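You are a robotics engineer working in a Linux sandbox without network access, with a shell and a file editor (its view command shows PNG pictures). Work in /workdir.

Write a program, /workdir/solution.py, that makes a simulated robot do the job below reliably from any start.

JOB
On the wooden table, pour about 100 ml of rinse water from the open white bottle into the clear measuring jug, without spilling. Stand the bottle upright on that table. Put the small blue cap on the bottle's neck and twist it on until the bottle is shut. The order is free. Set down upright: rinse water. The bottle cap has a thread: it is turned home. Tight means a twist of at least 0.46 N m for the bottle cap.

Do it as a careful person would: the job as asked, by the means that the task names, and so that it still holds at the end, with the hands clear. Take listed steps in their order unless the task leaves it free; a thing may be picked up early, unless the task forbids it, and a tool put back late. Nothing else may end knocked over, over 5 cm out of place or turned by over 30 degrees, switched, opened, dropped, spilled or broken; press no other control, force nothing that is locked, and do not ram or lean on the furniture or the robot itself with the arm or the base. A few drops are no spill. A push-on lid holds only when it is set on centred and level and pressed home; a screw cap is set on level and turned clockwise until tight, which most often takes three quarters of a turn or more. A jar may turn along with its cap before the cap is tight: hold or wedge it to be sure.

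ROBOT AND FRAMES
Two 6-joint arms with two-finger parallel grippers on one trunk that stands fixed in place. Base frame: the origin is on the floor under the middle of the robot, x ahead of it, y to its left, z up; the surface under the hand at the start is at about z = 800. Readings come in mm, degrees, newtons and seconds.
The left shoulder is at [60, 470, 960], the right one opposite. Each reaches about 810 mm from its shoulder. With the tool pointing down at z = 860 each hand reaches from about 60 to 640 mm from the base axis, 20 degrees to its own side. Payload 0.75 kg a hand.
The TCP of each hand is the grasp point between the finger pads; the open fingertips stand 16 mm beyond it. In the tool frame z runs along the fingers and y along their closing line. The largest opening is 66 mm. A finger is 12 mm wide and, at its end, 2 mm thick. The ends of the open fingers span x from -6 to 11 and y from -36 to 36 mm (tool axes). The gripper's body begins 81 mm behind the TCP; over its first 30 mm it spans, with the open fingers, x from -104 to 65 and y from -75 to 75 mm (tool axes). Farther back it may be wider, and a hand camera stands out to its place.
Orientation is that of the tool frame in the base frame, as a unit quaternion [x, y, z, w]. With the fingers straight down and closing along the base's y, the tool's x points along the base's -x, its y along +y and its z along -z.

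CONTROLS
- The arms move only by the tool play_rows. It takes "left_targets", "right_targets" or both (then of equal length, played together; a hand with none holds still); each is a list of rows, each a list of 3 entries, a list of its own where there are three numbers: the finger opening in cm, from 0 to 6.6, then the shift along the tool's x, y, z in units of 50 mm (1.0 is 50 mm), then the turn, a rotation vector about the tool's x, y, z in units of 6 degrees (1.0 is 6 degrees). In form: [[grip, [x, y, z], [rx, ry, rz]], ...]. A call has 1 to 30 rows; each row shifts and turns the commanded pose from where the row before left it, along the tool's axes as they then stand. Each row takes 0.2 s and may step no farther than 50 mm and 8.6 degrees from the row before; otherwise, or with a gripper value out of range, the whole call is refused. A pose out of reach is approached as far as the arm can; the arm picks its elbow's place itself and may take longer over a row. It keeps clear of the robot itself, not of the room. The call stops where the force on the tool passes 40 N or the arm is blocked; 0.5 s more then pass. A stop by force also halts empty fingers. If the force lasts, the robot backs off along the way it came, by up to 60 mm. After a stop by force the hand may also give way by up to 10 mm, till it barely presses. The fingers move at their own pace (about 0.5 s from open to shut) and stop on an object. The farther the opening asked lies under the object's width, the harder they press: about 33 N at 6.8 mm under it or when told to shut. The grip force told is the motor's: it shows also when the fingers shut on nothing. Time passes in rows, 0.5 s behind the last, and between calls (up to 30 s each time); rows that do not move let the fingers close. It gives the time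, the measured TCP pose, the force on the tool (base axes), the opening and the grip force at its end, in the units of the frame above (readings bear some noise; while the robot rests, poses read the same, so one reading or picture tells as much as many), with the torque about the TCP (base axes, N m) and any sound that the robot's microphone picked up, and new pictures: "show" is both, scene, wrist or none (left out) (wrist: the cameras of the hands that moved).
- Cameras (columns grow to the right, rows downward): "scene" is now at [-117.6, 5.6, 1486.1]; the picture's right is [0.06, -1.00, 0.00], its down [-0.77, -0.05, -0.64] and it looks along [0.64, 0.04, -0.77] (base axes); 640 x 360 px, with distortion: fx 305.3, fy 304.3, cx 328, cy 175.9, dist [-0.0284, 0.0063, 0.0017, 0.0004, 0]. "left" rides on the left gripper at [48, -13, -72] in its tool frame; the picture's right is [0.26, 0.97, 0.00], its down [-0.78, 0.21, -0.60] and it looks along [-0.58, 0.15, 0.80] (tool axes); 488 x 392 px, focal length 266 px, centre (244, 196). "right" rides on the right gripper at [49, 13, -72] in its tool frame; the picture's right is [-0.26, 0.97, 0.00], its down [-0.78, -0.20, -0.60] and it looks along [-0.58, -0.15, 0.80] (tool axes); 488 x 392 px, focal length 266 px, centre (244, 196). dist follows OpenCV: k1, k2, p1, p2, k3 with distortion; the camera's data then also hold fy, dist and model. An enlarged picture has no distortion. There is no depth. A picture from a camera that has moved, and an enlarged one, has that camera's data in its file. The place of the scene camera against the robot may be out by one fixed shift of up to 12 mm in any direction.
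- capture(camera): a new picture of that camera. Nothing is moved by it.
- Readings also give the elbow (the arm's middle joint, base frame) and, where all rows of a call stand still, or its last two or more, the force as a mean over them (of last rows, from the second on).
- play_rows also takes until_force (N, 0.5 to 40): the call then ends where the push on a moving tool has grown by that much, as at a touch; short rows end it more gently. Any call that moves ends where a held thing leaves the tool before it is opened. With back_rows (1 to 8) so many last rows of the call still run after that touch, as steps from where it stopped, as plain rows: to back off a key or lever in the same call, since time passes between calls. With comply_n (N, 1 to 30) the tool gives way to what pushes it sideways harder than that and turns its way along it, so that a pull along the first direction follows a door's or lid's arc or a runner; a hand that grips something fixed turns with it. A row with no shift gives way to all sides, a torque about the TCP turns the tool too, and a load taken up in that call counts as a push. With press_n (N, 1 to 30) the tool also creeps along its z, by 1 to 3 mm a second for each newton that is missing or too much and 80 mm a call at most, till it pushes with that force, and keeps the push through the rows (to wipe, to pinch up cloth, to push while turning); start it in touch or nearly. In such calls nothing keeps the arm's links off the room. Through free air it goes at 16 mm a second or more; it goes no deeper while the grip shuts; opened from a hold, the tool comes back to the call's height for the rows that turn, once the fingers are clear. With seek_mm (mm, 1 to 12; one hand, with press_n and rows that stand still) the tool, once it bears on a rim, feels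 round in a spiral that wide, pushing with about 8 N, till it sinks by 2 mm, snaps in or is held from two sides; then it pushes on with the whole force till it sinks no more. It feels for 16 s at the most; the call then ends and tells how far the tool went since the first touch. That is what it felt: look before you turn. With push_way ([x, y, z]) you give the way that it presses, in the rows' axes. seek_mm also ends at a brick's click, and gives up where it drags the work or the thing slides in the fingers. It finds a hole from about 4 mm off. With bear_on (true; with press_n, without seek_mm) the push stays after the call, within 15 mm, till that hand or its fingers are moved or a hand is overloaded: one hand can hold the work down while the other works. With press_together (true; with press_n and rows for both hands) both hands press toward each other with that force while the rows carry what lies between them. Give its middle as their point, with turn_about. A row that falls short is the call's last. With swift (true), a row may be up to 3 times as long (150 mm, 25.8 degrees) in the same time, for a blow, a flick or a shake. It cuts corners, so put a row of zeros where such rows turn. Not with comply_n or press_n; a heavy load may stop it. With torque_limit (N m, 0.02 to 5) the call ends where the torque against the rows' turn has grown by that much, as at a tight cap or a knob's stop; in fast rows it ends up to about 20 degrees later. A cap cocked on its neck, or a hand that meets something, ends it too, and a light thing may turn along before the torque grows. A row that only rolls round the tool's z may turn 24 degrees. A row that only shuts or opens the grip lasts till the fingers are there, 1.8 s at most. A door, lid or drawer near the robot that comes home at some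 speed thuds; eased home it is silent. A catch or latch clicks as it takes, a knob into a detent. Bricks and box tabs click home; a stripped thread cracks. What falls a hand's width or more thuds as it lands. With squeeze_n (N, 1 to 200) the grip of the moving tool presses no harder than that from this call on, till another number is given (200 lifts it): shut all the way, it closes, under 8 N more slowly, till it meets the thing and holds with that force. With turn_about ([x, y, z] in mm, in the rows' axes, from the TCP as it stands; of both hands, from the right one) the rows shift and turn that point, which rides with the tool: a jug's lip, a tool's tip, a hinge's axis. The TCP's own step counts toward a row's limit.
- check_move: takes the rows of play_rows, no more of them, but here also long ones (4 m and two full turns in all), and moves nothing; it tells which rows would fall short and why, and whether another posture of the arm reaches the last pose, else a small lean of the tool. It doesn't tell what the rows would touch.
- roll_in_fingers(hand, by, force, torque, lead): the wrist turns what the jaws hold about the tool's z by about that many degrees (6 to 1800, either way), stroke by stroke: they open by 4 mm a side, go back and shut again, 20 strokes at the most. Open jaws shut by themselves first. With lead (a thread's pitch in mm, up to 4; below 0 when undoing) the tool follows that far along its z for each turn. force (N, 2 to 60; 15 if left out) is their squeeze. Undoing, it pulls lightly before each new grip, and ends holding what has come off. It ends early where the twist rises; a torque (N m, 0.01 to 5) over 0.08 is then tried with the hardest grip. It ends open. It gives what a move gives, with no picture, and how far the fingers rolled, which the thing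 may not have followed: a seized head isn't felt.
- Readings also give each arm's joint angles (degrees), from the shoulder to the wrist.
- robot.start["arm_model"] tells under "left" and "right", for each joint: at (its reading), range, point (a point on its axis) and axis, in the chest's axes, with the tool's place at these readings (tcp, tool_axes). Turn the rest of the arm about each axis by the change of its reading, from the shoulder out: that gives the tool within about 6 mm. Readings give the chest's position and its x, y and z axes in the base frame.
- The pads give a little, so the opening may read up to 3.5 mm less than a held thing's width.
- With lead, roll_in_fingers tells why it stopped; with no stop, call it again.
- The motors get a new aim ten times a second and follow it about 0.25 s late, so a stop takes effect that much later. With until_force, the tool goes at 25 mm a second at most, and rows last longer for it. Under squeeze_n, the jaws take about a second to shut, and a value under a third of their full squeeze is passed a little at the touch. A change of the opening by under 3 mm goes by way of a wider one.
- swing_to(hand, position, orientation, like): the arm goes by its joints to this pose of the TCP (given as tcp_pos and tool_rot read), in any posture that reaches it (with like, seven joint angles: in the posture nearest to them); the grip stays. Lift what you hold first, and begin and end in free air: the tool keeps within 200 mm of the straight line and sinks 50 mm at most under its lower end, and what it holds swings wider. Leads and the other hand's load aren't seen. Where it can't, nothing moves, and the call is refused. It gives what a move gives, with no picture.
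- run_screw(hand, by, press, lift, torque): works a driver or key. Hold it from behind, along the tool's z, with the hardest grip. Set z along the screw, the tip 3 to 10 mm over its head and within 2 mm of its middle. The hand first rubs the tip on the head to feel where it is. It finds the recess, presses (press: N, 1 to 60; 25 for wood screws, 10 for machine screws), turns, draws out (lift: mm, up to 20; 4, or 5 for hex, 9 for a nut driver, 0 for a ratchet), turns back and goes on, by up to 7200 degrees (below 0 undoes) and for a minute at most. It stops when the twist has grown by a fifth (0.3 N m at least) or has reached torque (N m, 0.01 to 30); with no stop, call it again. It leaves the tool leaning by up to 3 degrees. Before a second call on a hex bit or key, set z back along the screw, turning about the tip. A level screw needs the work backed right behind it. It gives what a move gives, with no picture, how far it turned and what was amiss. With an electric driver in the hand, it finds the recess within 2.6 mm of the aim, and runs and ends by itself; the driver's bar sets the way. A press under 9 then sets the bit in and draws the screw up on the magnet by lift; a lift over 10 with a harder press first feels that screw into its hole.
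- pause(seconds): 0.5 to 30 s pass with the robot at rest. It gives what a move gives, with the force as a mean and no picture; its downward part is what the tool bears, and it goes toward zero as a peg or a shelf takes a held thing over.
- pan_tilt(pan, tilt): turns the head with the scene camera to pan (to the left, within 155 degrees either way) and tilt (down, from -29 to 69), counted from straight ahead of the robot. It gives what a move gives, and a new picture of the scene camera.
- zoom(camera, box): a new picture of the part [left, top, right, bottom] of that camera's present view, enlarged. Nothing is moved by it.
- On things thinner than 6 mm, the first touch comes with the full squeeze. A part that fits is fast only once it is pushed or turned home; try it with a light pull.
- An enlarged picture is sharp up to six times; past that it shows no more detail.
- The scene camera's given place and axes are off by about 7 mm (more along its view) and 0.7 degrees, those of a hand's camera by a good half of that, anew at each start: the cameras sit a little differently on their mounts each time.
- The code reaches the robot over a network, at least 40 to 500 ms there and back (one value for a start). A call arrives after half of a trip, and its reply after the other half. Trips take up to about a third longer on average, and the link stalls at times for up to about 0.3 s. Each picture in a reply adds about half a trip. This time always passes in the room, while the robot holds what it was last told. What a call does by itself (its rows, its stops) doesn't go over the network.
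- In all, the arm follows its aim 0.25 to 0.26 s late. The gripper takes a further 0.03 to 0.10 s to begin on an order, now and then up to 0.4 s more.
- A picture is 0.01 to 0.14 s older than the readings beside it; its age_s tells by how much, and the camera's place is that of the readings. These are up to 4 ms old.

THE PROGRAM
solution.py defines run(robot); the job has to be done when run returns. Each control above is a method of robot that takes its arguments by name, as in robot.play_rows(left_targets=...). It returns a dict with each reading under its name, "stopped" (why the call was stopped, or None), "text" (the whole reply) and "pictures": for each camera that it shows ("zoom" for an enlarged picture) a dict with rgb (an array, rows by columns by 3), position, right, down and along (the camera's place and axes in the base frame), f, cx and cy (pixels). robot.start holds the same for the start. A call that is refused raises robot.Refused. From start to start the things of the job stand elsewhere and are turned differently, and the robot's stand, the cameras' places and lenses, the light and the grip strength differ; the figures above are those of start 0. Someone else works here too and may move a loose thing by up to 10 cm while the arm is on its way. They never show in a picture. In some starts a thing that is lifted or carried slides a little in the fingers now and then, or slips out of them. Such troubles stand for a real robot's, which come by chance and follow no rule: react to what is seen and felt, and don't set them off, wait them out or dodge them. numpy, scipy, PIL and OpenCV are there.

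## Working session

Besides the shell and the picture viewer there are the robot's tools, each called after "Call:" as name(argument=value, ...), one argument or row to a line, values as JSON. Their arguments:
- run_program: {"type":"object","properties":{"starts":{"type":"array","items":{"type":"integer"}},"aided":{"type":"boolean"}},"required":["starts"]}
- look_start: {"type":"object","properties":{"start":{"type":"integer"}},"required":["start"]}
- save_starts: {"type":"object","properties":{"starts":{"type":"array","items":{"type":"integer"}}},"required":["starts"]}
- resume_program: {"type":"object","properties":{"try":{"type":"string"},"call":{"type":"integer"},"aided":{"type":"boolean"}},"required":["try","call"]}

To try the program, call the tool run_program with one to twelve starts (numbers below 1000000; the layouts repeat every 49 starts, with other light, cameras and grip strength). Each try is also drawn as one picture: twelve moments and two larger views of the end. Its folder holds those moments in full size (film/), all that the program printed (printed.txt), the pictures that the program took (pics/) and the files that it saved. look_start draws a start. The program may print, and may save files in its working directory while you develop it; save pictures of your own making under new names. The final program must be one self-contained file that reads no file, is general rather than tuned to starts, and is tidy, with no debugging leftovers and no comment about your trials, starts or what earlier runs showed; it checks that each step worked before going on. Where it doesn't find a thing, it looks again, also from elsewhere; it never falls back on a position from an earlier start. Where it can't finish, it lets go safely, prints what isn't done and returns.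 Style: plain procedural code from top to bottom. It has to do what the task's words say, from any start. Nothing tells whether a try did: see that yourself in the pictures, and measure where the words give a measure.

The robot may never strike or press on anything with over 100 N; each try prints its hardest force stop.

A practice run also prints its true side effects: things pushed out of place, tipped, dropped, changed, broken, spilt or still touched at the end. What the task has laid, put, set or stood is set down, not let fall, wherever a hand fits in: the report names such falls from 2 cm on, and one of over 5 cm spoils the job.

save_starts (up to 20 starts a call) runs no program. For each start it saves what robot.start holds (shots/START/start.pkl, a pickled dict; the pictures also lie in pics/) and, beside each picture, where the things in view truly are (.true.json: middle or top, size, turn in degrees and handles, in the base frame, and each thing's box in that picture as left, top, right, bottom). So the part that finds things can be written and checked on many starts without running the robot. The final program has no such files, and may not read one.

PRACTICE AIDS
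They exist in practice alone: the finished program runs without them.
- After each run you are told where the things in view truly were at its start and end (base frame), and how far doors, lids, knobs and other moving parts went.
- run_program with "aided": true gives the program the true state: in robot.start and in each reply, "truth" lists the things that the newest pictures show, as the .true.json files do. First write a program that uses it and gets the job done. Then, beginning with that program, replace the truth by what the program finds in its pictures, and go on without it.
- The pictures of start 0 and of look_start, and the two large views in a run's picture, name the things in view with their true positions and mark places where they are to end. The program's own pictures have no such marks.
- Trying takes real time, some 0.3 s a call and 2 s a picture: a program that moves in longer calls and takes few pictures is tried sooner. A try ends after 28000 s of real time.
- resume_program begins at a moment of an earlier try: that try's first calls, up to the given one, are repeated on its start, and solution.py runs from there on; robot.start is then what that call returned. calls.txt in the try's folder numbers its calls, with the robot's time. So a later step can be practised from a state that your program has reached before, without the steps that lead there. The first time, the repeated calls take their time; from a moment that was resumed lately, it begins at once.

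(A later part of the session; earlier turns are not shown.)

Call:
run_program(
  starts=[4,6,8,9,10,11,13,14,15,16,17,20],
)

```text
start 4: the program ran to its end; ended at 482 s after 305 calls; force stops 0; side effects: none; picture: runs/046_start4/film.png
truly, at the start (base frame, mm): rinse water bottle middle [457.0, -31.0, 894.0], turned -143.0 degrees; measuring jug middle [626.0, -122.0, 872.0], turned -66.0 degrees; ring stand top [850.0, 50.0, 800.0], turned -90.0 degrees; bottle cap middle [420.0, 180.0, 808.0], turned -90.0 degrees
truly, at the end (base frame, mm): rinse water bottle middle [352.0, 81.0, 894.0], turned -149.0 degrees; measuring jug middle [626.0, -122.0, 872.0], turned -66.0 degrees; ring stand top [850.0, 50.0, 800.0], turned -90.0 degrees; bottle cap middle [352.0, 81.0, 984.0], turned 109.0 degrees
Done: about 99 ml are poured, the bottle stands upright and its cap is tight.
cpu 59 wall 1258 calls 305

start 6: the program ran to its end; ended at 417 s after 254 calls; force stops 0; side effects: none; picture: runs/046_start6/film.png
truly, at the start (base frame, mm): rinse water bottle middle [614.0, -35.0, 894.0], turned 1.0 degrees; measuring jug middle [531.0, -245.0, 872.0], turned -158.0 degrees; ring stand top [950.0, 50.0, 800.0], turned -90.0 degrees; bottle cap middle [520.0, 180.0, 808.0], turned -90.0 degrees
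truly, at the end (base frame, mm): rinse water bottle middle [387.0, 127.0, 894.0], turned 31.0 degrees; measuring jug middle [531.0, -245.0, 872.0], turned -158.0 degrees; ring stand top [950.0, 50.0, 800.0], turned -90.0 degrees; bottle cap middle [387.0, 127.0, 984.0], turned 62.0 degrees
Done: about 96 ml are poured, the bottle stands upright and its cap is tight.
cpu 48 wall 1065 calls 254

start 8: the program ran to its end; ended at 412 s after 244 calls; force stops 0; side effects: none; picture: runs/046_start8/film.png
truly, at the start (base frame, mm): rinse water bottle middle [481.0, -25.0, 894.0], turned -162.0 degrees; measuring jug middle [511.0, -248.0, 872.0], turned -121.0 degrees; ring stand top [950.0, 50.0, 800.0], turned -90.0 degrees; bottle cap middle [520.0, 180.0, 808.0], turned -90.0 degrees
truly, at the end (base frame, mm): rinse water bottle middle [390.0, 126.0, 894.0], turned -118.0 degrees; measuring jug middle [511.0, -248.0, 872.0], turned -121.0 degrees; ring stand top [950.0, 50.0, 800.0], turned -90.0 degrees; bottle cap middle [390.0, 126.0, 984.0], turned 61.0 degrees
Done: about 96 ml are poured, the bottle stands upright and its cap is tight.
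cpu 52 wall 959 calls 244

start 9: the program ran to its end; ended at 435 s after 233 calls; force stops 0; side effects: none; picture: runs/046_start9/film.png
truly, at the start (base frame, mm): rinse water bottle middle [454.0, 57.0, 894.0], turned -112.0 degrees; measuring jug middle [452.0, -138.0, 872.0], turned -15.0 degrees; ring stand top [900.0, 50.0, 800.0], turned -90.0 degrees; bottle cap middle [470.0, 180.0, 808.0], turned -90.0 degrees
truly, at the end (base frame, mm): rinse water bottle middle [340.0, 85.0, 894.0], turned -102.0 degrees; measuring jug middle [452.0, -138.0, 872.0], turned -15.0 degrees; ring stand top [900.0, 50.0, 800.0], turned -90.0 degrees; bottle cap middle [340.0, 85.0, 984.0], turned 155.0 degrees
Done: about 95 ml are poured, the bottle stands upright and its cap is tight.
cpu 44 wall 1040 calls 233

start 10: the program ran to its end; ended at 575 s after 294 calls; force stops 0; side effects: none; picture: runs/046_start10/film.png
truly, at the start (base frame, mm): rinse water bottle middle [489.0, -91.0, 894.0], turned 55.0 degrees; measuring jug middle [504.0, -303.0, 872.0], turned -88.0 degrees; ring stand top [900.0, 50.0, 800.0], turned -90.0 degrees
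truly, at the end (base frame, mm): rinse water bottle middle [336.0, 81.0, 894.0], turned 57.0 degrees; measuring jug middle [504.0, -303.0, 872.0], turned -88.0 degrees; ring stand top [900.0, 50.0, 800.0], turned -90.0 degrees; bottle cap middle [336.0, 81.0, 984.0], turned 150.0 degrees
Done: about 109 ml are poured, the bottle stands upright and its cap is tight.
cpu 64 wall 1332 calls 294

start 11: the program ran to its end; ended at 430 s after 269 calls; force stops 0; side effects: none; picture: runs/046_start11/film.png
truly, at the start (base frame, mm): rinse water bottle middle [544.0, 67.0, 894.0], turned -163.0 degrees; measuring jug middle [621.0, -202.0, 872.0], turned -16.0 degrees; ring stand top [950.0, 50.0, 800.0], turned -90.0 degrees
truly, at the end (base frame, mm): rinse water bottle middle [385.0, 126.0, 894.0], turned -146.0 degrees; measuring jug middle [621.0, -202.0, 872.0], turned -16.0 degrees; ring stand top [950.0, 50.0, 800.0], turned -90.0 degrees; bottle cap middle [385.0, 126.0, 984.0], turned 148.0 degrees
Done: about 100 ml are poured, the bottle stands upright and its cap is tight.
cpu 47 wall 1165 calls 269

start 13: the program ran to its end; ended at 428 s after 230 calls; force stops 0; side effects: none; picture: runs/046_start13/film.png
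truly, at the start (base frame, mm): rinse water bottle middle [482.0, -24.0, 894.0], turned 76.0 degrees; measuring jug middle [428.0, -195.0, 872.0], turned 154.0 degrees; ring stand top [900.0, 100.0, 800.0], turned -90.0 degrees; bottle cap middle [470.0, 230.0, 808.0], turned -90.0 degrees
truly, at the end (base frame, mm): rinse water bottle middle [348.0, 85.0, 894.0], turned 93.0 degrees; measuring jug middle [428.0, -195.0, 872.0], turned 154.0 degrees; ring stand top [900.0, 100.0, 800.0], turned -90.0 degrees; bottle cap middle [348.0, 85.0, 984.0], turned 146.0 degrees
Done: about 98 ml are poured, the bottle stands upright and its cap is tight.
cpu 44 wall 1068 calls 230

start 14: the program ran to its end; ended at 458 s after 270 calls; force stops 0; side effects: none; picture: runs/046_start14/film.png
truly, at the start (base frame, mm): rinse water bottle middle [536.0, 79.0, 894.0], turned -85.0 degrees; measuring jug middle [670.0, -219.0, 872.0], turned -153.0 degrees; ring stand top [850.0, 50.0, 800.0], turned -90.0 degrees; bottle cap middle [420.0, 180.0, 808.0], turned -90.0 degrees
truly, at the end (base frame, mm): rinse water bottle middle [354.0, 97.0, 894.0], turned -69.0 degrees; measuring jug middle [670.0, -219.0, 872.0], turned -153.0 degrees; ring stand top [850.0, 50.0, 800.0], turned -90.0 degrees; bottle cap middle [354.0, 97.0, 984.0], turned 115.0 degrees
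Done: about 94 ml are poured, the bottle stands upright and its cap is tight.
cpu 49 wall 1076 calls 270

start 15: the program ran to its end; ended at 402 s after 242 calls; force stops 0; side effects: none; picture: runs/046_start15/film.png
truly, at the start (base frame, mm): rinse water bottle middle [453.0, 149.0, 894.0], turned -51.0 degrees; measuring jug middle [384.0, -107.0, 872.0], turned 149.0 degrees; ring stand top [850.0, 150.0, 800.0], turned -90.0 degrees; bottle cap middle [420.0, 280.0, 808.0], turned -90.0 degrees
truly, at the end (base frame, mm): rinse water bottle middle [380.0, 117.0, 894.0], turned -57.0 degrees; measuring jug middle [384.0, -107.0, 872.0], turned 149.0 degrees; ring stand top [850.0, 150.0, 800.0], turned -90.0 degrees; bottle cap middle [380.0, 117.0, 984.0], turned 142.0 degrees
Done: about 98 ml are poured, the bottle stands upright and its cap is tight.
cpu 49 wall 985 calls 242

start 16: the program ran to its end; ended at 448 s after 273 calls; force stops 0; side effects: none; picture: runs/046_start16/film.png
truly, at the start (base frame, mm): rinse water bottle middle [461.0, 34.0, 894.0], turned -180.0 degrees; measuring jug middle [608.0, -298.0, 872.0], turned -116.0 degrees; ring stand top [900.0, 50.0, 800.0], turned -90.0 degrees; bottle cap middle [470.0, 180.0, 808.0], turned -90.0 degrees
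truly, at the end (base frame, mm): rinse water bottle middle [346.0, 87.0, 894.0], turned -170.0 degrees; measuring jug middle [608.0, -298.0, 872.0], turned -116.0 degrees; ring stand top [900.0, 50.0, 800.0], turned -90.0 degrees; bottle cap middle [346.0, 87.0, 984.0], turned 148.0 degrees
Done: about 100 ml are poured, the bottle stands upright and its cap is tight.
cpu 51 wall 1136 calls 273

start 17: the program ran to its end; ended at 471 s after 257 calls; force stops 0; side effects: none; picture: runs/046_start17/film.png
truly, at the start (base frame, mm): rinse water bottle middle [333.0, 88.0, 894.0], turned -170.0 degrees; measuring jug middle [411.0, -171.0, 872.0], turned 73.0 degrees; ring stand top [950.0, 100.0, 800.0], turned -90.0 degrees; bottle cap middle [520.0, 230.0, 808.0], turned -90.0 degrees
truly, at the end (base frame, mm): rinse water bottle middle [397.0, 121.0, 894.0], turned -155.0 degrees; measuring jug middle [411.0, -171.0, 872.0], turned 73.0 degrees; ring stand top [950.0, 100.0, 800.0], turned -90.0 degrees; bottle cap middle [397.0, 121.0, 984.0], turned 139.0 degrees
Done: about 104 ml are poured, the bottle stands upright and its cap is tight.
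cpu 51 wall 1281 calls 257

start 20: the program ran to its end; ended at 561 s after 310 calls; force stops 0; side effects: none; picture: runs/046_start20/film.png
truly, at the start (base frame, mm): rinse water bottle middle [517.0, 59.0, 894.0], turned -129.0 degrees; measuring jug middle [500.0, -133.0, 872.0], turned -111.0 degrees; ring stand top [1000.0, 50.0, 800.0], turned -90.0 degrees
truly, at the end (base frame, mm): rinse water bottle middle [424.0, 123.0, 894.0], turned -81.0 degrees; measuring jug middle [500.0, -133.0, 872.0], turned -111.0 degrees; ring stand top [1000.0, 50.0, 800.0], turned -90.0 degrees; bottle cap middle [424.0, 123.0, 984.0], turned 9.0 degrees
Done: about 93 ml are poured, the bottle stands upright and its cap is tight.
cpu 57 wall 1243 calls 310
```

```bash
cd /workdir && ls && ls dev && cat dev/build.sh && wc -l dev/p*.py && cat dev/brief.sh && ls runs | tail -20
```

```text
__pycache__
dev
pics
runs
shots
solution.py
start0
brief.sh
build.sh
chk.py
e1.py
e10.py
e11.py
e12.py
e13.py
e14.py
e15.py
e16.py
e17.py
e2.py
e20.py
e21.py
e22.py
e23.py
e24.py
e3.py
e4.py
e5.py
e6.py
e7.py
e8.py
e9.py
ex.sh
fit.py
lay.py
lib0.py
lib1.py
m.png
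m0.png
m1.png
mock.py
mont.py
notips.pkl
old
ortho.py
p1_core.py
p2_view.py
p3_shapes.py
p4_room.py
p5_calib.py
p6_find.py
p7_plan.py
p8_pour.py
p9_cap.py
prof.py
reg.py
t1.py
t10.py
t11.py
t12.py
t13.py
t14.py
t15.py
t16.py
t17.py
t18.py
t19.py
t2.py
t20.py
t21.py
t22.py
t23.py
t24.py
t25.py
t3.py
t30.py
t31.py
t32.py
t33.py
t34.py
t35.py
t4.py
t40.py
t41.py
t42.py
t43.py
t44.py
t45.py
t46.py
t47.py
t48.py
t49.py
t5.py
t50.py
t51.py
t52.py
t6.py
t7.py
t8.py
t9.py
tx.py
v.py
vis.py
wet.pkl
x_cap.py
x_common.py
x_log.py
#!/bin/bash
# debug build: build.sh ; final build: build.sh final
cd /workdir/dev
if [ "$1" = final ]; then python3 strip.py > ../solution.py; else cat p[1-9]_*.py x_log.py > ../solution.py; fi
python3 -m py_compile ../solution.py && (python3 -m pyflakes ../solution.py 2>/dev/null; wc -l ../solution.py)
  285 dev/p1_core.py
  173 dev/p2_view.py
  131 dev/p3_shapes.py
  130 dev/p4_room.py
  169 dev/p5_calib.py
  108 dev/p6_find.py
  167 dev/p7_plan.py
  286 dev/p8_pour.py
  298 dev/p9_cap.py
   19 dev/prof.py
 1766 total
#!/bin/bash
for f in "$@"; do echo; echo == $f; grep -v -e '^  twist' -e '^SHOT' -e "^    way" -e "^    at" -e travel -e settled -e confirm -e sight -e 'down ' -e '  neck' -e 'cap in hand' -e 'PRESS' -h /workdir/runs/$f/log.txt /workdir/runs/$f/printed.txt -s | sed -e 's/namespace//g; s/array//g; s/\([0-9]\.[0-9][0-9]\)[0-9]*/\1/g; s/  */ /g; s/watching=([^)]*)//' | cut -c1-230 | awk '/in hand/{ if ($0 ~ /slide/) {match($0,/slide [-0-9.]+/); s=substr($0,RSTART+6,RLENGTH-6); match($0,/opening [-0-9.]+/); o=substr($0,RSTART+8,RLENGTH-8); printf " [%s|%s]", s,o; next}} /carried/{printf " c%s%s", $2, ($3=="True"?"":"d"); next} /halfway/{printf " HALF"; next} /level/{printf " L=%s", $(NF-2); next} /swung/{printf " SW"; next} {printf "\n%s", $0}'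 ; done
040_start2
040_start34
040_start7
041_start18
042_start18
043_start18
044_start2
045_start7
046_start10
046_start11
046_start13
046_start14
046_start15
046_start16
046_start17
046_start20
046_start4
046_start6
046_start8
046_start9
```

```bash
cd /workdir && cat dev/p1_core.py dev/p2_view.py
```

```text
"""Pour about 100 ml from the bottle into the jug, stand the bottle up and screw its cap on.

Lengths are in mm and angles in degrees, in the robot's base frame unless said otherwise.
"""
from functools import partial
from types import SimpleNamespace

import cv2
import numpy as np
from scipy.optimize import least_squares
from scipy.spatial import cKDTree
from scipy.spatial.transform import Rotation

X, Y, Z = np.eye(3)
HANDS = ("left", "right")
TABLE = 800.0


class GiveUp(Exception):
    """A step has failed for good."""


class Dropped(Exception):
    """What a hand held has slipped out of it."""


# ---------------------------------------------------------------- arm geometry

SIDE = {"left": -1.0, "right": 1.0}
SHOULDER = {"left": np.array([60.0, 470, 960]), "right": np.array([60.0, -470, 960])}
UPPER_ARM = np.array([60.0, 0, 300])
FOREARM, WRIST_TO_TCP = 300.0, 199.7
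JOINT_RANGE = np.array([[-175, 175], [-104, 70], [2, 178], [-175, 175], [-105, 126], [-175, 175]])


def unit(v):
    return v / np.linalg.norm(v, axis=-1, keepdims=True)


def turn(vector):
    """Rotation matrix of a rotation vector."""
    return cv2.Rodrigues(np.radians(np.asarray(vector, float)))[0]


def turn_of(matrix):
    """Rotation vector of a rotation matrix."""
    return np.degrees(Rotation.from_matrix(matrix).as_rotvec())


def heading(vector):
    return np.degrees(np.arctan2(vector[1], vector[0]))


def toward(yaw):
    return turn(Z * yaw)[:, 0]


def from_side(yaw, pitch=0.0):
    """Tool pointing along a heading, its camera on top, and pitched down."""
    return turn(Z * yaw) @ turn(Y * (90 + pitch)) @ turn(Z * 180)


def from_above(yaw):
    return turn(Z * yaw) @ turn(Y * 180)


def chain(hand, q):
    """TCP, tool axes, elbow and wrist at the six joint angles q."""
    side = SIDE[hand]
    axes = turn(Z * side * q[0]) @ turn(Y * q[1])
    elbow = SHOULDER[hand] + axes @ UPPER_ARM
    axes = axes @ turn(Y * q[2])
    wrist = elbow + axes[:, 2] * FOREARM
    axes = axes @ turn(Z * side * q[3]) @ turn(Y * q[4]) @ turn(Z * side * q[5])
    return wrist + axes[:, 2] * WRIST_TO_TCP, axes, elbow, wrist


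def forward(hand, q):
    return chain(hand, q)[:2]


def posture(hand, tcp, axes):
    """The joint angles, elbow up and wrist unflipped, that give a tool pose; None if it is out of reach."""
    side, upper = SIDE[hand], np.linalg.norm(UPPER_ARM)
    wrist = tcp - axes[:, 2] * WRIST_TO_TCP - SHOULDER[hand]
    reach = np.linalg.norm(wrist)
    if not 50 < reach < upper + FOREARM - 1:
        return None
    rise = np.arcsin(wrist[2] / reach)
    upper_rise = rise + np.arccos((upper ** 2 + reach ** 2 - FOREARM ** 2) / (2 * upper * reach))
    fore_rise = rise - np.arccos((FOREARM ** 2 + reach ** 2 - upper ** 2) / (2 * FOREARM * reach))
    lift = 90 - np.degrees(upper_rise + np.arctan2(UPPER_ARM[0], UPPER_ARM[2]))
    bend = 90 - np.degrees(fore_rise) - lift
    rest = (turn(Z * heading(wrist)) @ turn(Y * (lift + bend))).T @ axes
    return np.array([side * heading(wrist), lift, bend, side * heading(rest[:, 2]),
                     np.degrees(np.arccos(np.clip(rest[2, 2], -1, 1))), side * heading(rest[2] * [-1, 1, 1])])


def jacobian(hand, q, point):
    """Shift (mm) and turn (degrees) of a point of the tool per degree of each joint."""
    tcp, axes = forward(hand, q)
    columns = []
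    for step in np.eye(6) * 0.01:
        tcp1, axes1 = forward(hand, q + step)
        columns.append(np.r_[tcp1 - tcp + (axes1 - axes) @ point, turn_of(axes1 @ axes.T)] / 0.01)
    return np.array(columns).T


def eased(steps):
    """Fractions from 0 to 1 that start and end softly, none of them over 1 / steps apart."""
    count = int(np.ceil(steps)) + (2 if steps > 2 else 0)
    speed = np.minimum(1.0, 0.5 * np.minimum(np.arange(count) + 1, count - np.arange(count)))
    return np.cumsum(speed) / speed.sum()


def line_path(hand, q, poses, mm=25.0, degrees=6.0):
    """Joint angles along straight moves from q through tool poses; None if the arm cannot follow them."""
    path = [q]
    for tcp, axes in poses:
        if path[-1] is None:
            return None
        tcp0, axes0 = forward(hand, path[-1])
        spin = turn_of(axes0.T @ axes)
        for t in eased(max(np.linalg.norm(tcp - tcp0) / mm, np.linalg.norm(spin) / degrees, 1)):
            q = posture(hand, tcp0 + (tcp - tcp0) * t, axes0 @ turn(spin * t))
            if q is None or np.abs(q - path[-1]).max() > 30 + degrees:
                return None
            path.append(q)
    return path


def joint_path(hand, q0, q1, mm=35.0, degrees=7.0):
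    """Joint angles along a move that is straight in joint space."""
    poses = [forward(hand, q0 + (q1 - q0) * t) for t in np.linspace(0, 1, 13)]
    steps = max(max(np.linalg.norm(b[0] - a[0]) / mm, np.linalg.norm(turn_of(a[1].T @ b[1])) / degrees)
                for a, b in zip(poses, poses[1:])) * 12
    return [q0] + [q0 + (q1 - q0) * t for t in eased(max(steps, np.abs(q1 - q0).max() / 10, 1))]


# ---------------------------------------------------------------- moving the arms

# A joint stays put while its aim lies within this many degrees of the point of balance.
STICKING = np.array([0.10, 1.0, 0.28, 0.12, 0.2, 0.2])
MOST_SAG = np.array([1.0, 3.5, 2.0, 2.5, 2.5, 3.0])


def read_joints(reply, hand):
    return np.delete(np.array(reply[hand + "_joint angles"], float), 2)


def read_pose(reply, hand):
    return np.array(reply[hand + "_tcp_pos"], float), Rotation.from_quat(reply[hand + "_tool_rot"]).as_matrix()


def new_arm(reply, hand):
    """What is kept of an arm: its calibration, its aim, where its joints sit in their friction and what it holds.

    `mouth` is that of a held bottle and `cap` the open side of a held cap, both in the tool frame;
    `table` is the table's height as this arm measures it.
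    """
    tcp, axes = read_pose(reply, hand)
    camera = reply["pictures"][hand]
    eye_axes = np.array([camera["right"], camera["down"], camera["along"]]).T
    return SimpleNamespace(offsets=np.zeros(6), eye=axes.T @ (camera["position"] - tcp),
                           eye_axes=turn(turn_of(axes.T @ eye_axes)), aim=(tcp, axes),
                           sag=np.zeros(6), slack=np.zeros(6), grip=6.6, mouth=None, cap=None, table=TABLE)


def joints(job, hand):
    """True joint angles."""
    return read_joints(job.now, hand) + job.arms[hand].offsets


def true_pose(hand, read_q, read_tcp, offsets):
    """True tool pose; the TCP's reading is finer than those of the joints."""
    tcp, axes = forward(hand, read_q + offsets)
    return tcp + read_tcp - forward(hand, read_q)[0], axes


def tool_pose(job, hand):
    return true_pose(hand, read_joints(job.now, hand), read_pose(job.now, hand)[0], job.arms[hand].offsets)


def opening(job, hand):
    return job.now[hand + "_opening"]


def check_holds(job):
    for hand, arm in job.arms.items():
        if (arm.mouth is not None or arm.cap is not None) and opening(job, hand) < 24:
            arm.mouth = arm.cap = None
            raise Dropped


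def wait(job, seconds):
    job.now = job.robot.pause(seconds=seconds)
    check_holds(job)


def play(job, hand, aims, rest=1, **options):
    """Lead the arm's aim through joint angles. Returns why the robot stopped early, or None."""
    arm = job.arms[hand]
    rows = []
    for q in aims:
        tcp, axes = forward(hand, q)
        spin = turn_of(arm.aim[1].T @ axes)
        shift = tcp - arm.aim[0]
        parts = int(max(np.linalg.norm(shift) / 48, np.linalg.norm(spin) / 8.4)) + 1
        for part in range(parts):
            step = (arm.aim[1] @ turn(spin * part / parts)).T @ shift / parts
            rows.append([arm.grip, (step / 50).tolist(), (spin / parts / 6).tolist()])
        arm.aim = (tcp, axes)
    rows += [[arm.grip, [0, 0, 0], [0, 0, 0]]] * rest
    for first in range(0, len(rows), 30):
        job.now = job.robot.play_rows(**{hand + "_targets": rows[first:first + 30]}, **options)
        if job.now["stopped"]:
            log('STOPPED', hand, job.now["stopped"][:90], job.now["clock"], job.now[hand + '_contact_force'], read_joints(job.now, hand))
            arm.aim, arm.slack = read_pose(job.now, hand), np.zeros(6)
        check_holds(job)
        if job.now["stopped"]:
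            return job.now["stopped"]
    return None


def follow(job, hand, path, slack=None, free=True, **options):
    """Move along true joint angles, leading each joint by its sag and friction.

    `slack` sets the friction lead outright; a move that is not `free` may end in contact.
    """
    arm = job.arms[hand]
    aims = []
    for before, q in zip(path, path[1:]):
        arm.slack = np.clip(arm.slack + 8 * (q - before) / STICKING, -1, 1) if slack is None else slack
        aims.append(q - arm.offsets + arm.sag + arm.slack * STICKING)
    stopped = play(job, hand, aims, **options)
    if free and not stopped:
        lag = aims[-1] - read_joints(job.now, hand) - arm.slack * STICKING
        arm.sag = np.clip(lag, -MOST_SAG, MOST_SAG)
    return stopped


def pose_error(job, hand, goal, axes, point):
    tcp, now_axes = tool_pose(job, hand)
    return np.r_[goal - tcp - now_axes @ point, turn_of(axes @ now_axes.T)]


def nudge(job, hand, error, point, fine=False, **options):
    """One small move against a pose error. A fine one leaves the elbow, which is erratic, at rest."""
    q = joints(job, hand)
    weights = np.array([1, 1, 1] + [0.7 if fine else 3.0] * 3)
    matrix = jacobian(hand, q, point) * weights[:, None]
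    damping = np.diag([0.3, 0.3, 100.0 if fine else 0.5, 0.3, 0.3, 0.3])
    step = np.linalg.lstsq(np.vstack([matrix, damping]), np.r_[error * weights, np.zeros(6)], rcond=None)[0]
    step[np.linalg.norm(matrix, axis=0) * np.abs(step) < 0.2] = 0
    return follow(job, hand, [q, q + step], slack=np.sign(step), **options)


def settle(job, hand, goal, axes, within=1.5, point=np.zeros(3), tries=8):
    """Creep until a point of the tool is at the goal. Returns the distance that is left."""
    for _ in range(tries):
        error = pose_error(job, hand, goal, axes, point)
        distance, angle = np.linalg.norm(error[:3]), np.linalg.norm(error[3:])
        if distance < within and angle < 1.2:
            break
        nudge(job, hand, error, point, fine=distance < 3 and angle < 1.0 and axes[2, 2] < -0.9)
    log('  settled', hand, _, pose_error(job, hand, goal, axes, point).round(1), job.arms[hand].sag.round(2))
    return np.linalg.norm(pose_error(job, hand, goal, axes, point)[:3])


def roll(job, hand, degrees, pace=8.0):
    """Roll the tool about its axis, clockwise as seen from behind, leaving the other joints' aims as they are."""
    aim = posture(hand, *job.arms[hand].aim)
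    steps = eased(max(abs(degrees) / pace, 1))
    play(job, hand, [aim + np.r_[np.zeros(5), SIDE[hand] * degrees * step] for step in steps], rest=2)


def set_grip(job, hand, width, squeeze=200):
    job.arms[hand].grip = width / 10
    play(job, hand, [], rest=4, squeeze_n=squeeze)


def relax(job, hand):
    """Bring the aim back to where the arm is, so that it no longer presses on anything."""
    q = joints(job, hand)
    follow(job, hand, [q, q], slack=np.zeros(6), free=False)


# ---------------------------------------------------------------- cameras and outlines

def picture_axes(picture):
    return turn(turn_of(np.array([picture["right"], picture["down"], picture["along"]]).T))


def make_view(picture, position, axes):
    """A picture together with its camera's true place and axes."""
    rgb = np.ascontiguousarray(picture["rgb"][:, :, :3])
    soft = cv2.GaussianBlur(rgb.astype(np.float32), (0, 0), 0.8)
    return SimpleNamespace(rgb=rgb, position=position, axes=axes, size=np.array(rgb.shape[1::-1]),
                           focal=np.array([picture["f"], picture.get("fy", picture["f"])], float),
                           centre=np.array([picture["cx"], picture["cy"]], float),
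                           dist=picture.get("dist"), soft=soft,
                           blue=(soft[..., 2] - soft[..., 0]) / (soft[..., 2] + soft[..., 0] + 20))


def placed(view, position, axes):
    return SimpleNamespace(**{**vars(view), "position": position, "axes": axes})


def project(view, points):
    """Pixel places of points; those behind the camera land far outside the picture."""
    local = (np.asarray(points, float) - view.position) @ view.axes
    xy = np.where(local[..., 2:] > 1, local[..., :2] / np.maximum(local[..., 2:], 1), 9.0)
    if view.dist is not None:
        k1, k2, p1, p2, _ = view.dist
        x, y = xy[..., 0], xy[..., 1]
        r2 = np.minimum(x * x + y * y, 3.0)
        xy = xy * (1 + k1 * r2 + k2 * r2 * r2)[..., None] + np.stack(
            [2 * p1 * x * y + p2 * (r2 + 2 * x * x), p1 * (r2 + 2 * y * y) + 2 * p2 * x * y], -1)
    return xy * view.focal + view.centre


def along_rays(position, rays, height):
    return position + rays * (height - position[2]) / rays[..., 2:]


def on_plane(view, pixels, height):
    """Where the rays through pixels of an undistorted view meet a level plane."""
    xy = (np.asarray(pixels, float) - view.centre) / view.focal
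    return along_rays(view.position, np.concatenate([xy, np.ones_like(xy[..., :1])], -1) @ view.axes.T, height)


def in_picture(view, pixels, border=1.0):
    return np.all((pixels > border) & (pixels < view.size - border), -1)


def sample(image, pixels):
    """Interpolated image values at a table of pixel places."""
    return cv2.remap(image, (pixels - 0.5).astype(np.float32), None, cv2.INTER_LINEAR,
                     borderMode=cv2.BORDER_REPLICATE)


def camera_pose(job, name):
    if name == "scene":
        position, axes = job.scene_pose
        return position + job.scene_error[3:], axes @ turn(job.scene_error[:3])
    tcp, axes = tool_pose(job, name)
    return tcp + axes @ job.arms[name].eye, axes @ job.arms[name].eye_axes


def lens_of(job, name):
    """A camera's whole view as it now stands, without taking a picture."""
    return placed(job.lenses[name], *camera_pose(job, name))


def look(job, name):
    """A whole picture of a camera."""
    return make_view(job.robot.capture(camera=name)["pictures"][name], *camera_pose(job, name))


def look_box(job, name, box):
    """An enlarged picture of a box of pixels."""
    reply = job.robot.zoom(camera=name, box=[int(round(edge)) for edge in box])
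    return make_view(reply["pictures"]["zoom"], *camera_pose(job, name))


def look_at(job, name, point, radius):
    """An enlarged picture of a ball round a point, or of as much of it as the camera has in view."""
    lens = lens_of(job, name)
    pixels = project(lens, point + radius * np.vstack([np.eye(3), -np.eye(3)]) @ lens.axes.T)
    share = np.clip((np.ptp(pixels, axis=0) / lens.size).max(), 1 / 6, 0.95)
    corner = np.clip(pixels.mean(0) - share * lens.size / 2, 0, (1 - share) * lens.size)
    return look_box(job, name, np.r_[corner, corner + share * lens.size])


def circles(profile, count=48):
    """Points of a round body, given as (radius, height) pairs, in its own frame."""
    angles = np.linspace(0, 2 * np.pi, count, endpoint=False)
    return np.vstack([np.c_[r * np.cos(angles), r * np.sin(angles), np.full(count, z)] for r, z in profile])


def leaning(lean):
    """Axes of a body that leans by a rotation vector about x and y."""
    return turn([lean[0], lean[1], 0])


def silhouette(view, points):
    """Indices of the points that make up the outline of a convex body."""
    return cv2.convexHull(project(view, points).astype(np.float32), returnPoints=False)[:, 0]


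def outline(view, shape, origin, axes, count=90):
    """Evenly spread points on the outline of a convex shape, and their outward normals in the picture."""
    corners = shape[silhouette(view, origin + shape @ axes.T)]
    corners = np.vstack([corners, corners[:1]])
    pixels = project(view, origin + corners @ axes.T)
    steps = np.diff(pixels, axis=0)
    run = np.r_[0, np.cumsum(np.linalg.norm(steps, axis=1) + 1e-6)]
    places = (np.arange(count) + 0.5) / count * run[-1]
    points = np.stack([np.interp(places, run, corners[:, k]) for k in range(3)], 1)
    normals = unit(steps[np.searchsorted(run, places) - 1][:, ::-1] * [1, -1] + 1e-9)
    outward = np.sum(normals * (project(view, origin + points @ axes.T) - pixels.mean(0)), 1)
    return points, normals * np.sign(outward)[:, None]


def covered(view, pixels, points, margin=2.0):
    """Which pixels lie within the outline of a convex body."""
    hull = cv2.convexHull(project(view, points).astype(np.float32))
    return np.array([cv2.pointPolygonTest(hull, (float(u), float(v)), True) > -margin for u, v in pixels], bool)


def find_edges(view, image, pixels, normals, reach, contrast):
    """Along each normal, the offset at which the image falls most steeply, and whether it does so clearly."""
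    offsets = np.arange(-np.ceil(reach) - 3, np.ceil(reach) + 4)
    places = pixels[:, None] + normals[:, None] * offsets[None, :, None]
    values = sample(image, places)
    fall = values[:, :-2] - values[:, 2:]
    best = 2 + np.argmax(fall[:, 2:-2] * (1 - 0.3 * (offsets[3:-3] / (reach + 1)) ** 2), 1)
    rows = np.arange(len(pixels))
    before, peak, after = (fall[rows, best + k] for k in (-1, 0, 1))
    shift = np.clip((after - before) / (2 * np.maximum(2 * peak - before - after, 1e-6)), -1, 1)
    clear = (values[rows, best - 1] - values[rows, best + 3] > contrast) & (peak >= np.maximum(before, after))
    return offsets[best + 1] + shift, clear & in_picture(view, places[rows, best + 1], 3)


def fit_outline(views, edges_of, start, spread, reaches, axes_of=leaning):
    """Fit a pose (x, y, z and the numbers from which axes_of makes the axes) to edges in pictures.

    edges_of(view, origin, axes) lists (points, normals, image, contrast); `spread` tells how far each
    number may be from `start`; the search narrows through `reaches`, in mm.
    Returns the pose, and the share of the edge points in view that agree with it.
    """
    start, spread = np.array(start, float), np.array(spread, float)
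    pose = start.copy()
    for reach in reaches:
        origin, axes = pose[:3], axes_of(pose[3:])
        matches, sought = [], 0
        for view in views:
            scale = view.focal[0] / max((origin - view.position) @ view.axes[:, 2], 30.0)
            for points, normals, image, contrast in edges_of(view, origin, axes):
                if len(points):
                    pixels = project(view, origin + points @ axes.T)
                    offsets, clear = find_edges(view, image, pixels, normals, max(reach * scale, 2), contrast)
                    found = pixels + normals * offsets[:, None]
                    matches.append((view, points[clear], normals[clear], found[clear], max(0.15 * reach * scale, 0.6)))
                    sought += in_picture(view, pixels, 3).sum()
        if sum(len(match[1]) for match in matches) < 12:
            return pose, 0.0

        def misses(x):
            return np.concatenate([np.sum((project(view, x[:3] + points @ axes_of(x[3:]).T) - found) * normals, 1) / noise
                                   for view, points, normals, found, noise in matches])

        def residuals(x):
            miss = misses(x)
            return np.r_[np.sign(miss) * np.sqrt(np.log1p(miss ** 2)), (x - start) / spread]

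        pose = least_squares(residuals, pose, x_scale=np.minimum(spread, 1), max_nfev=25).x
    return pose, np.sum(np.abs(misses(pose)) < 2.0) / max(sought, 30)
```

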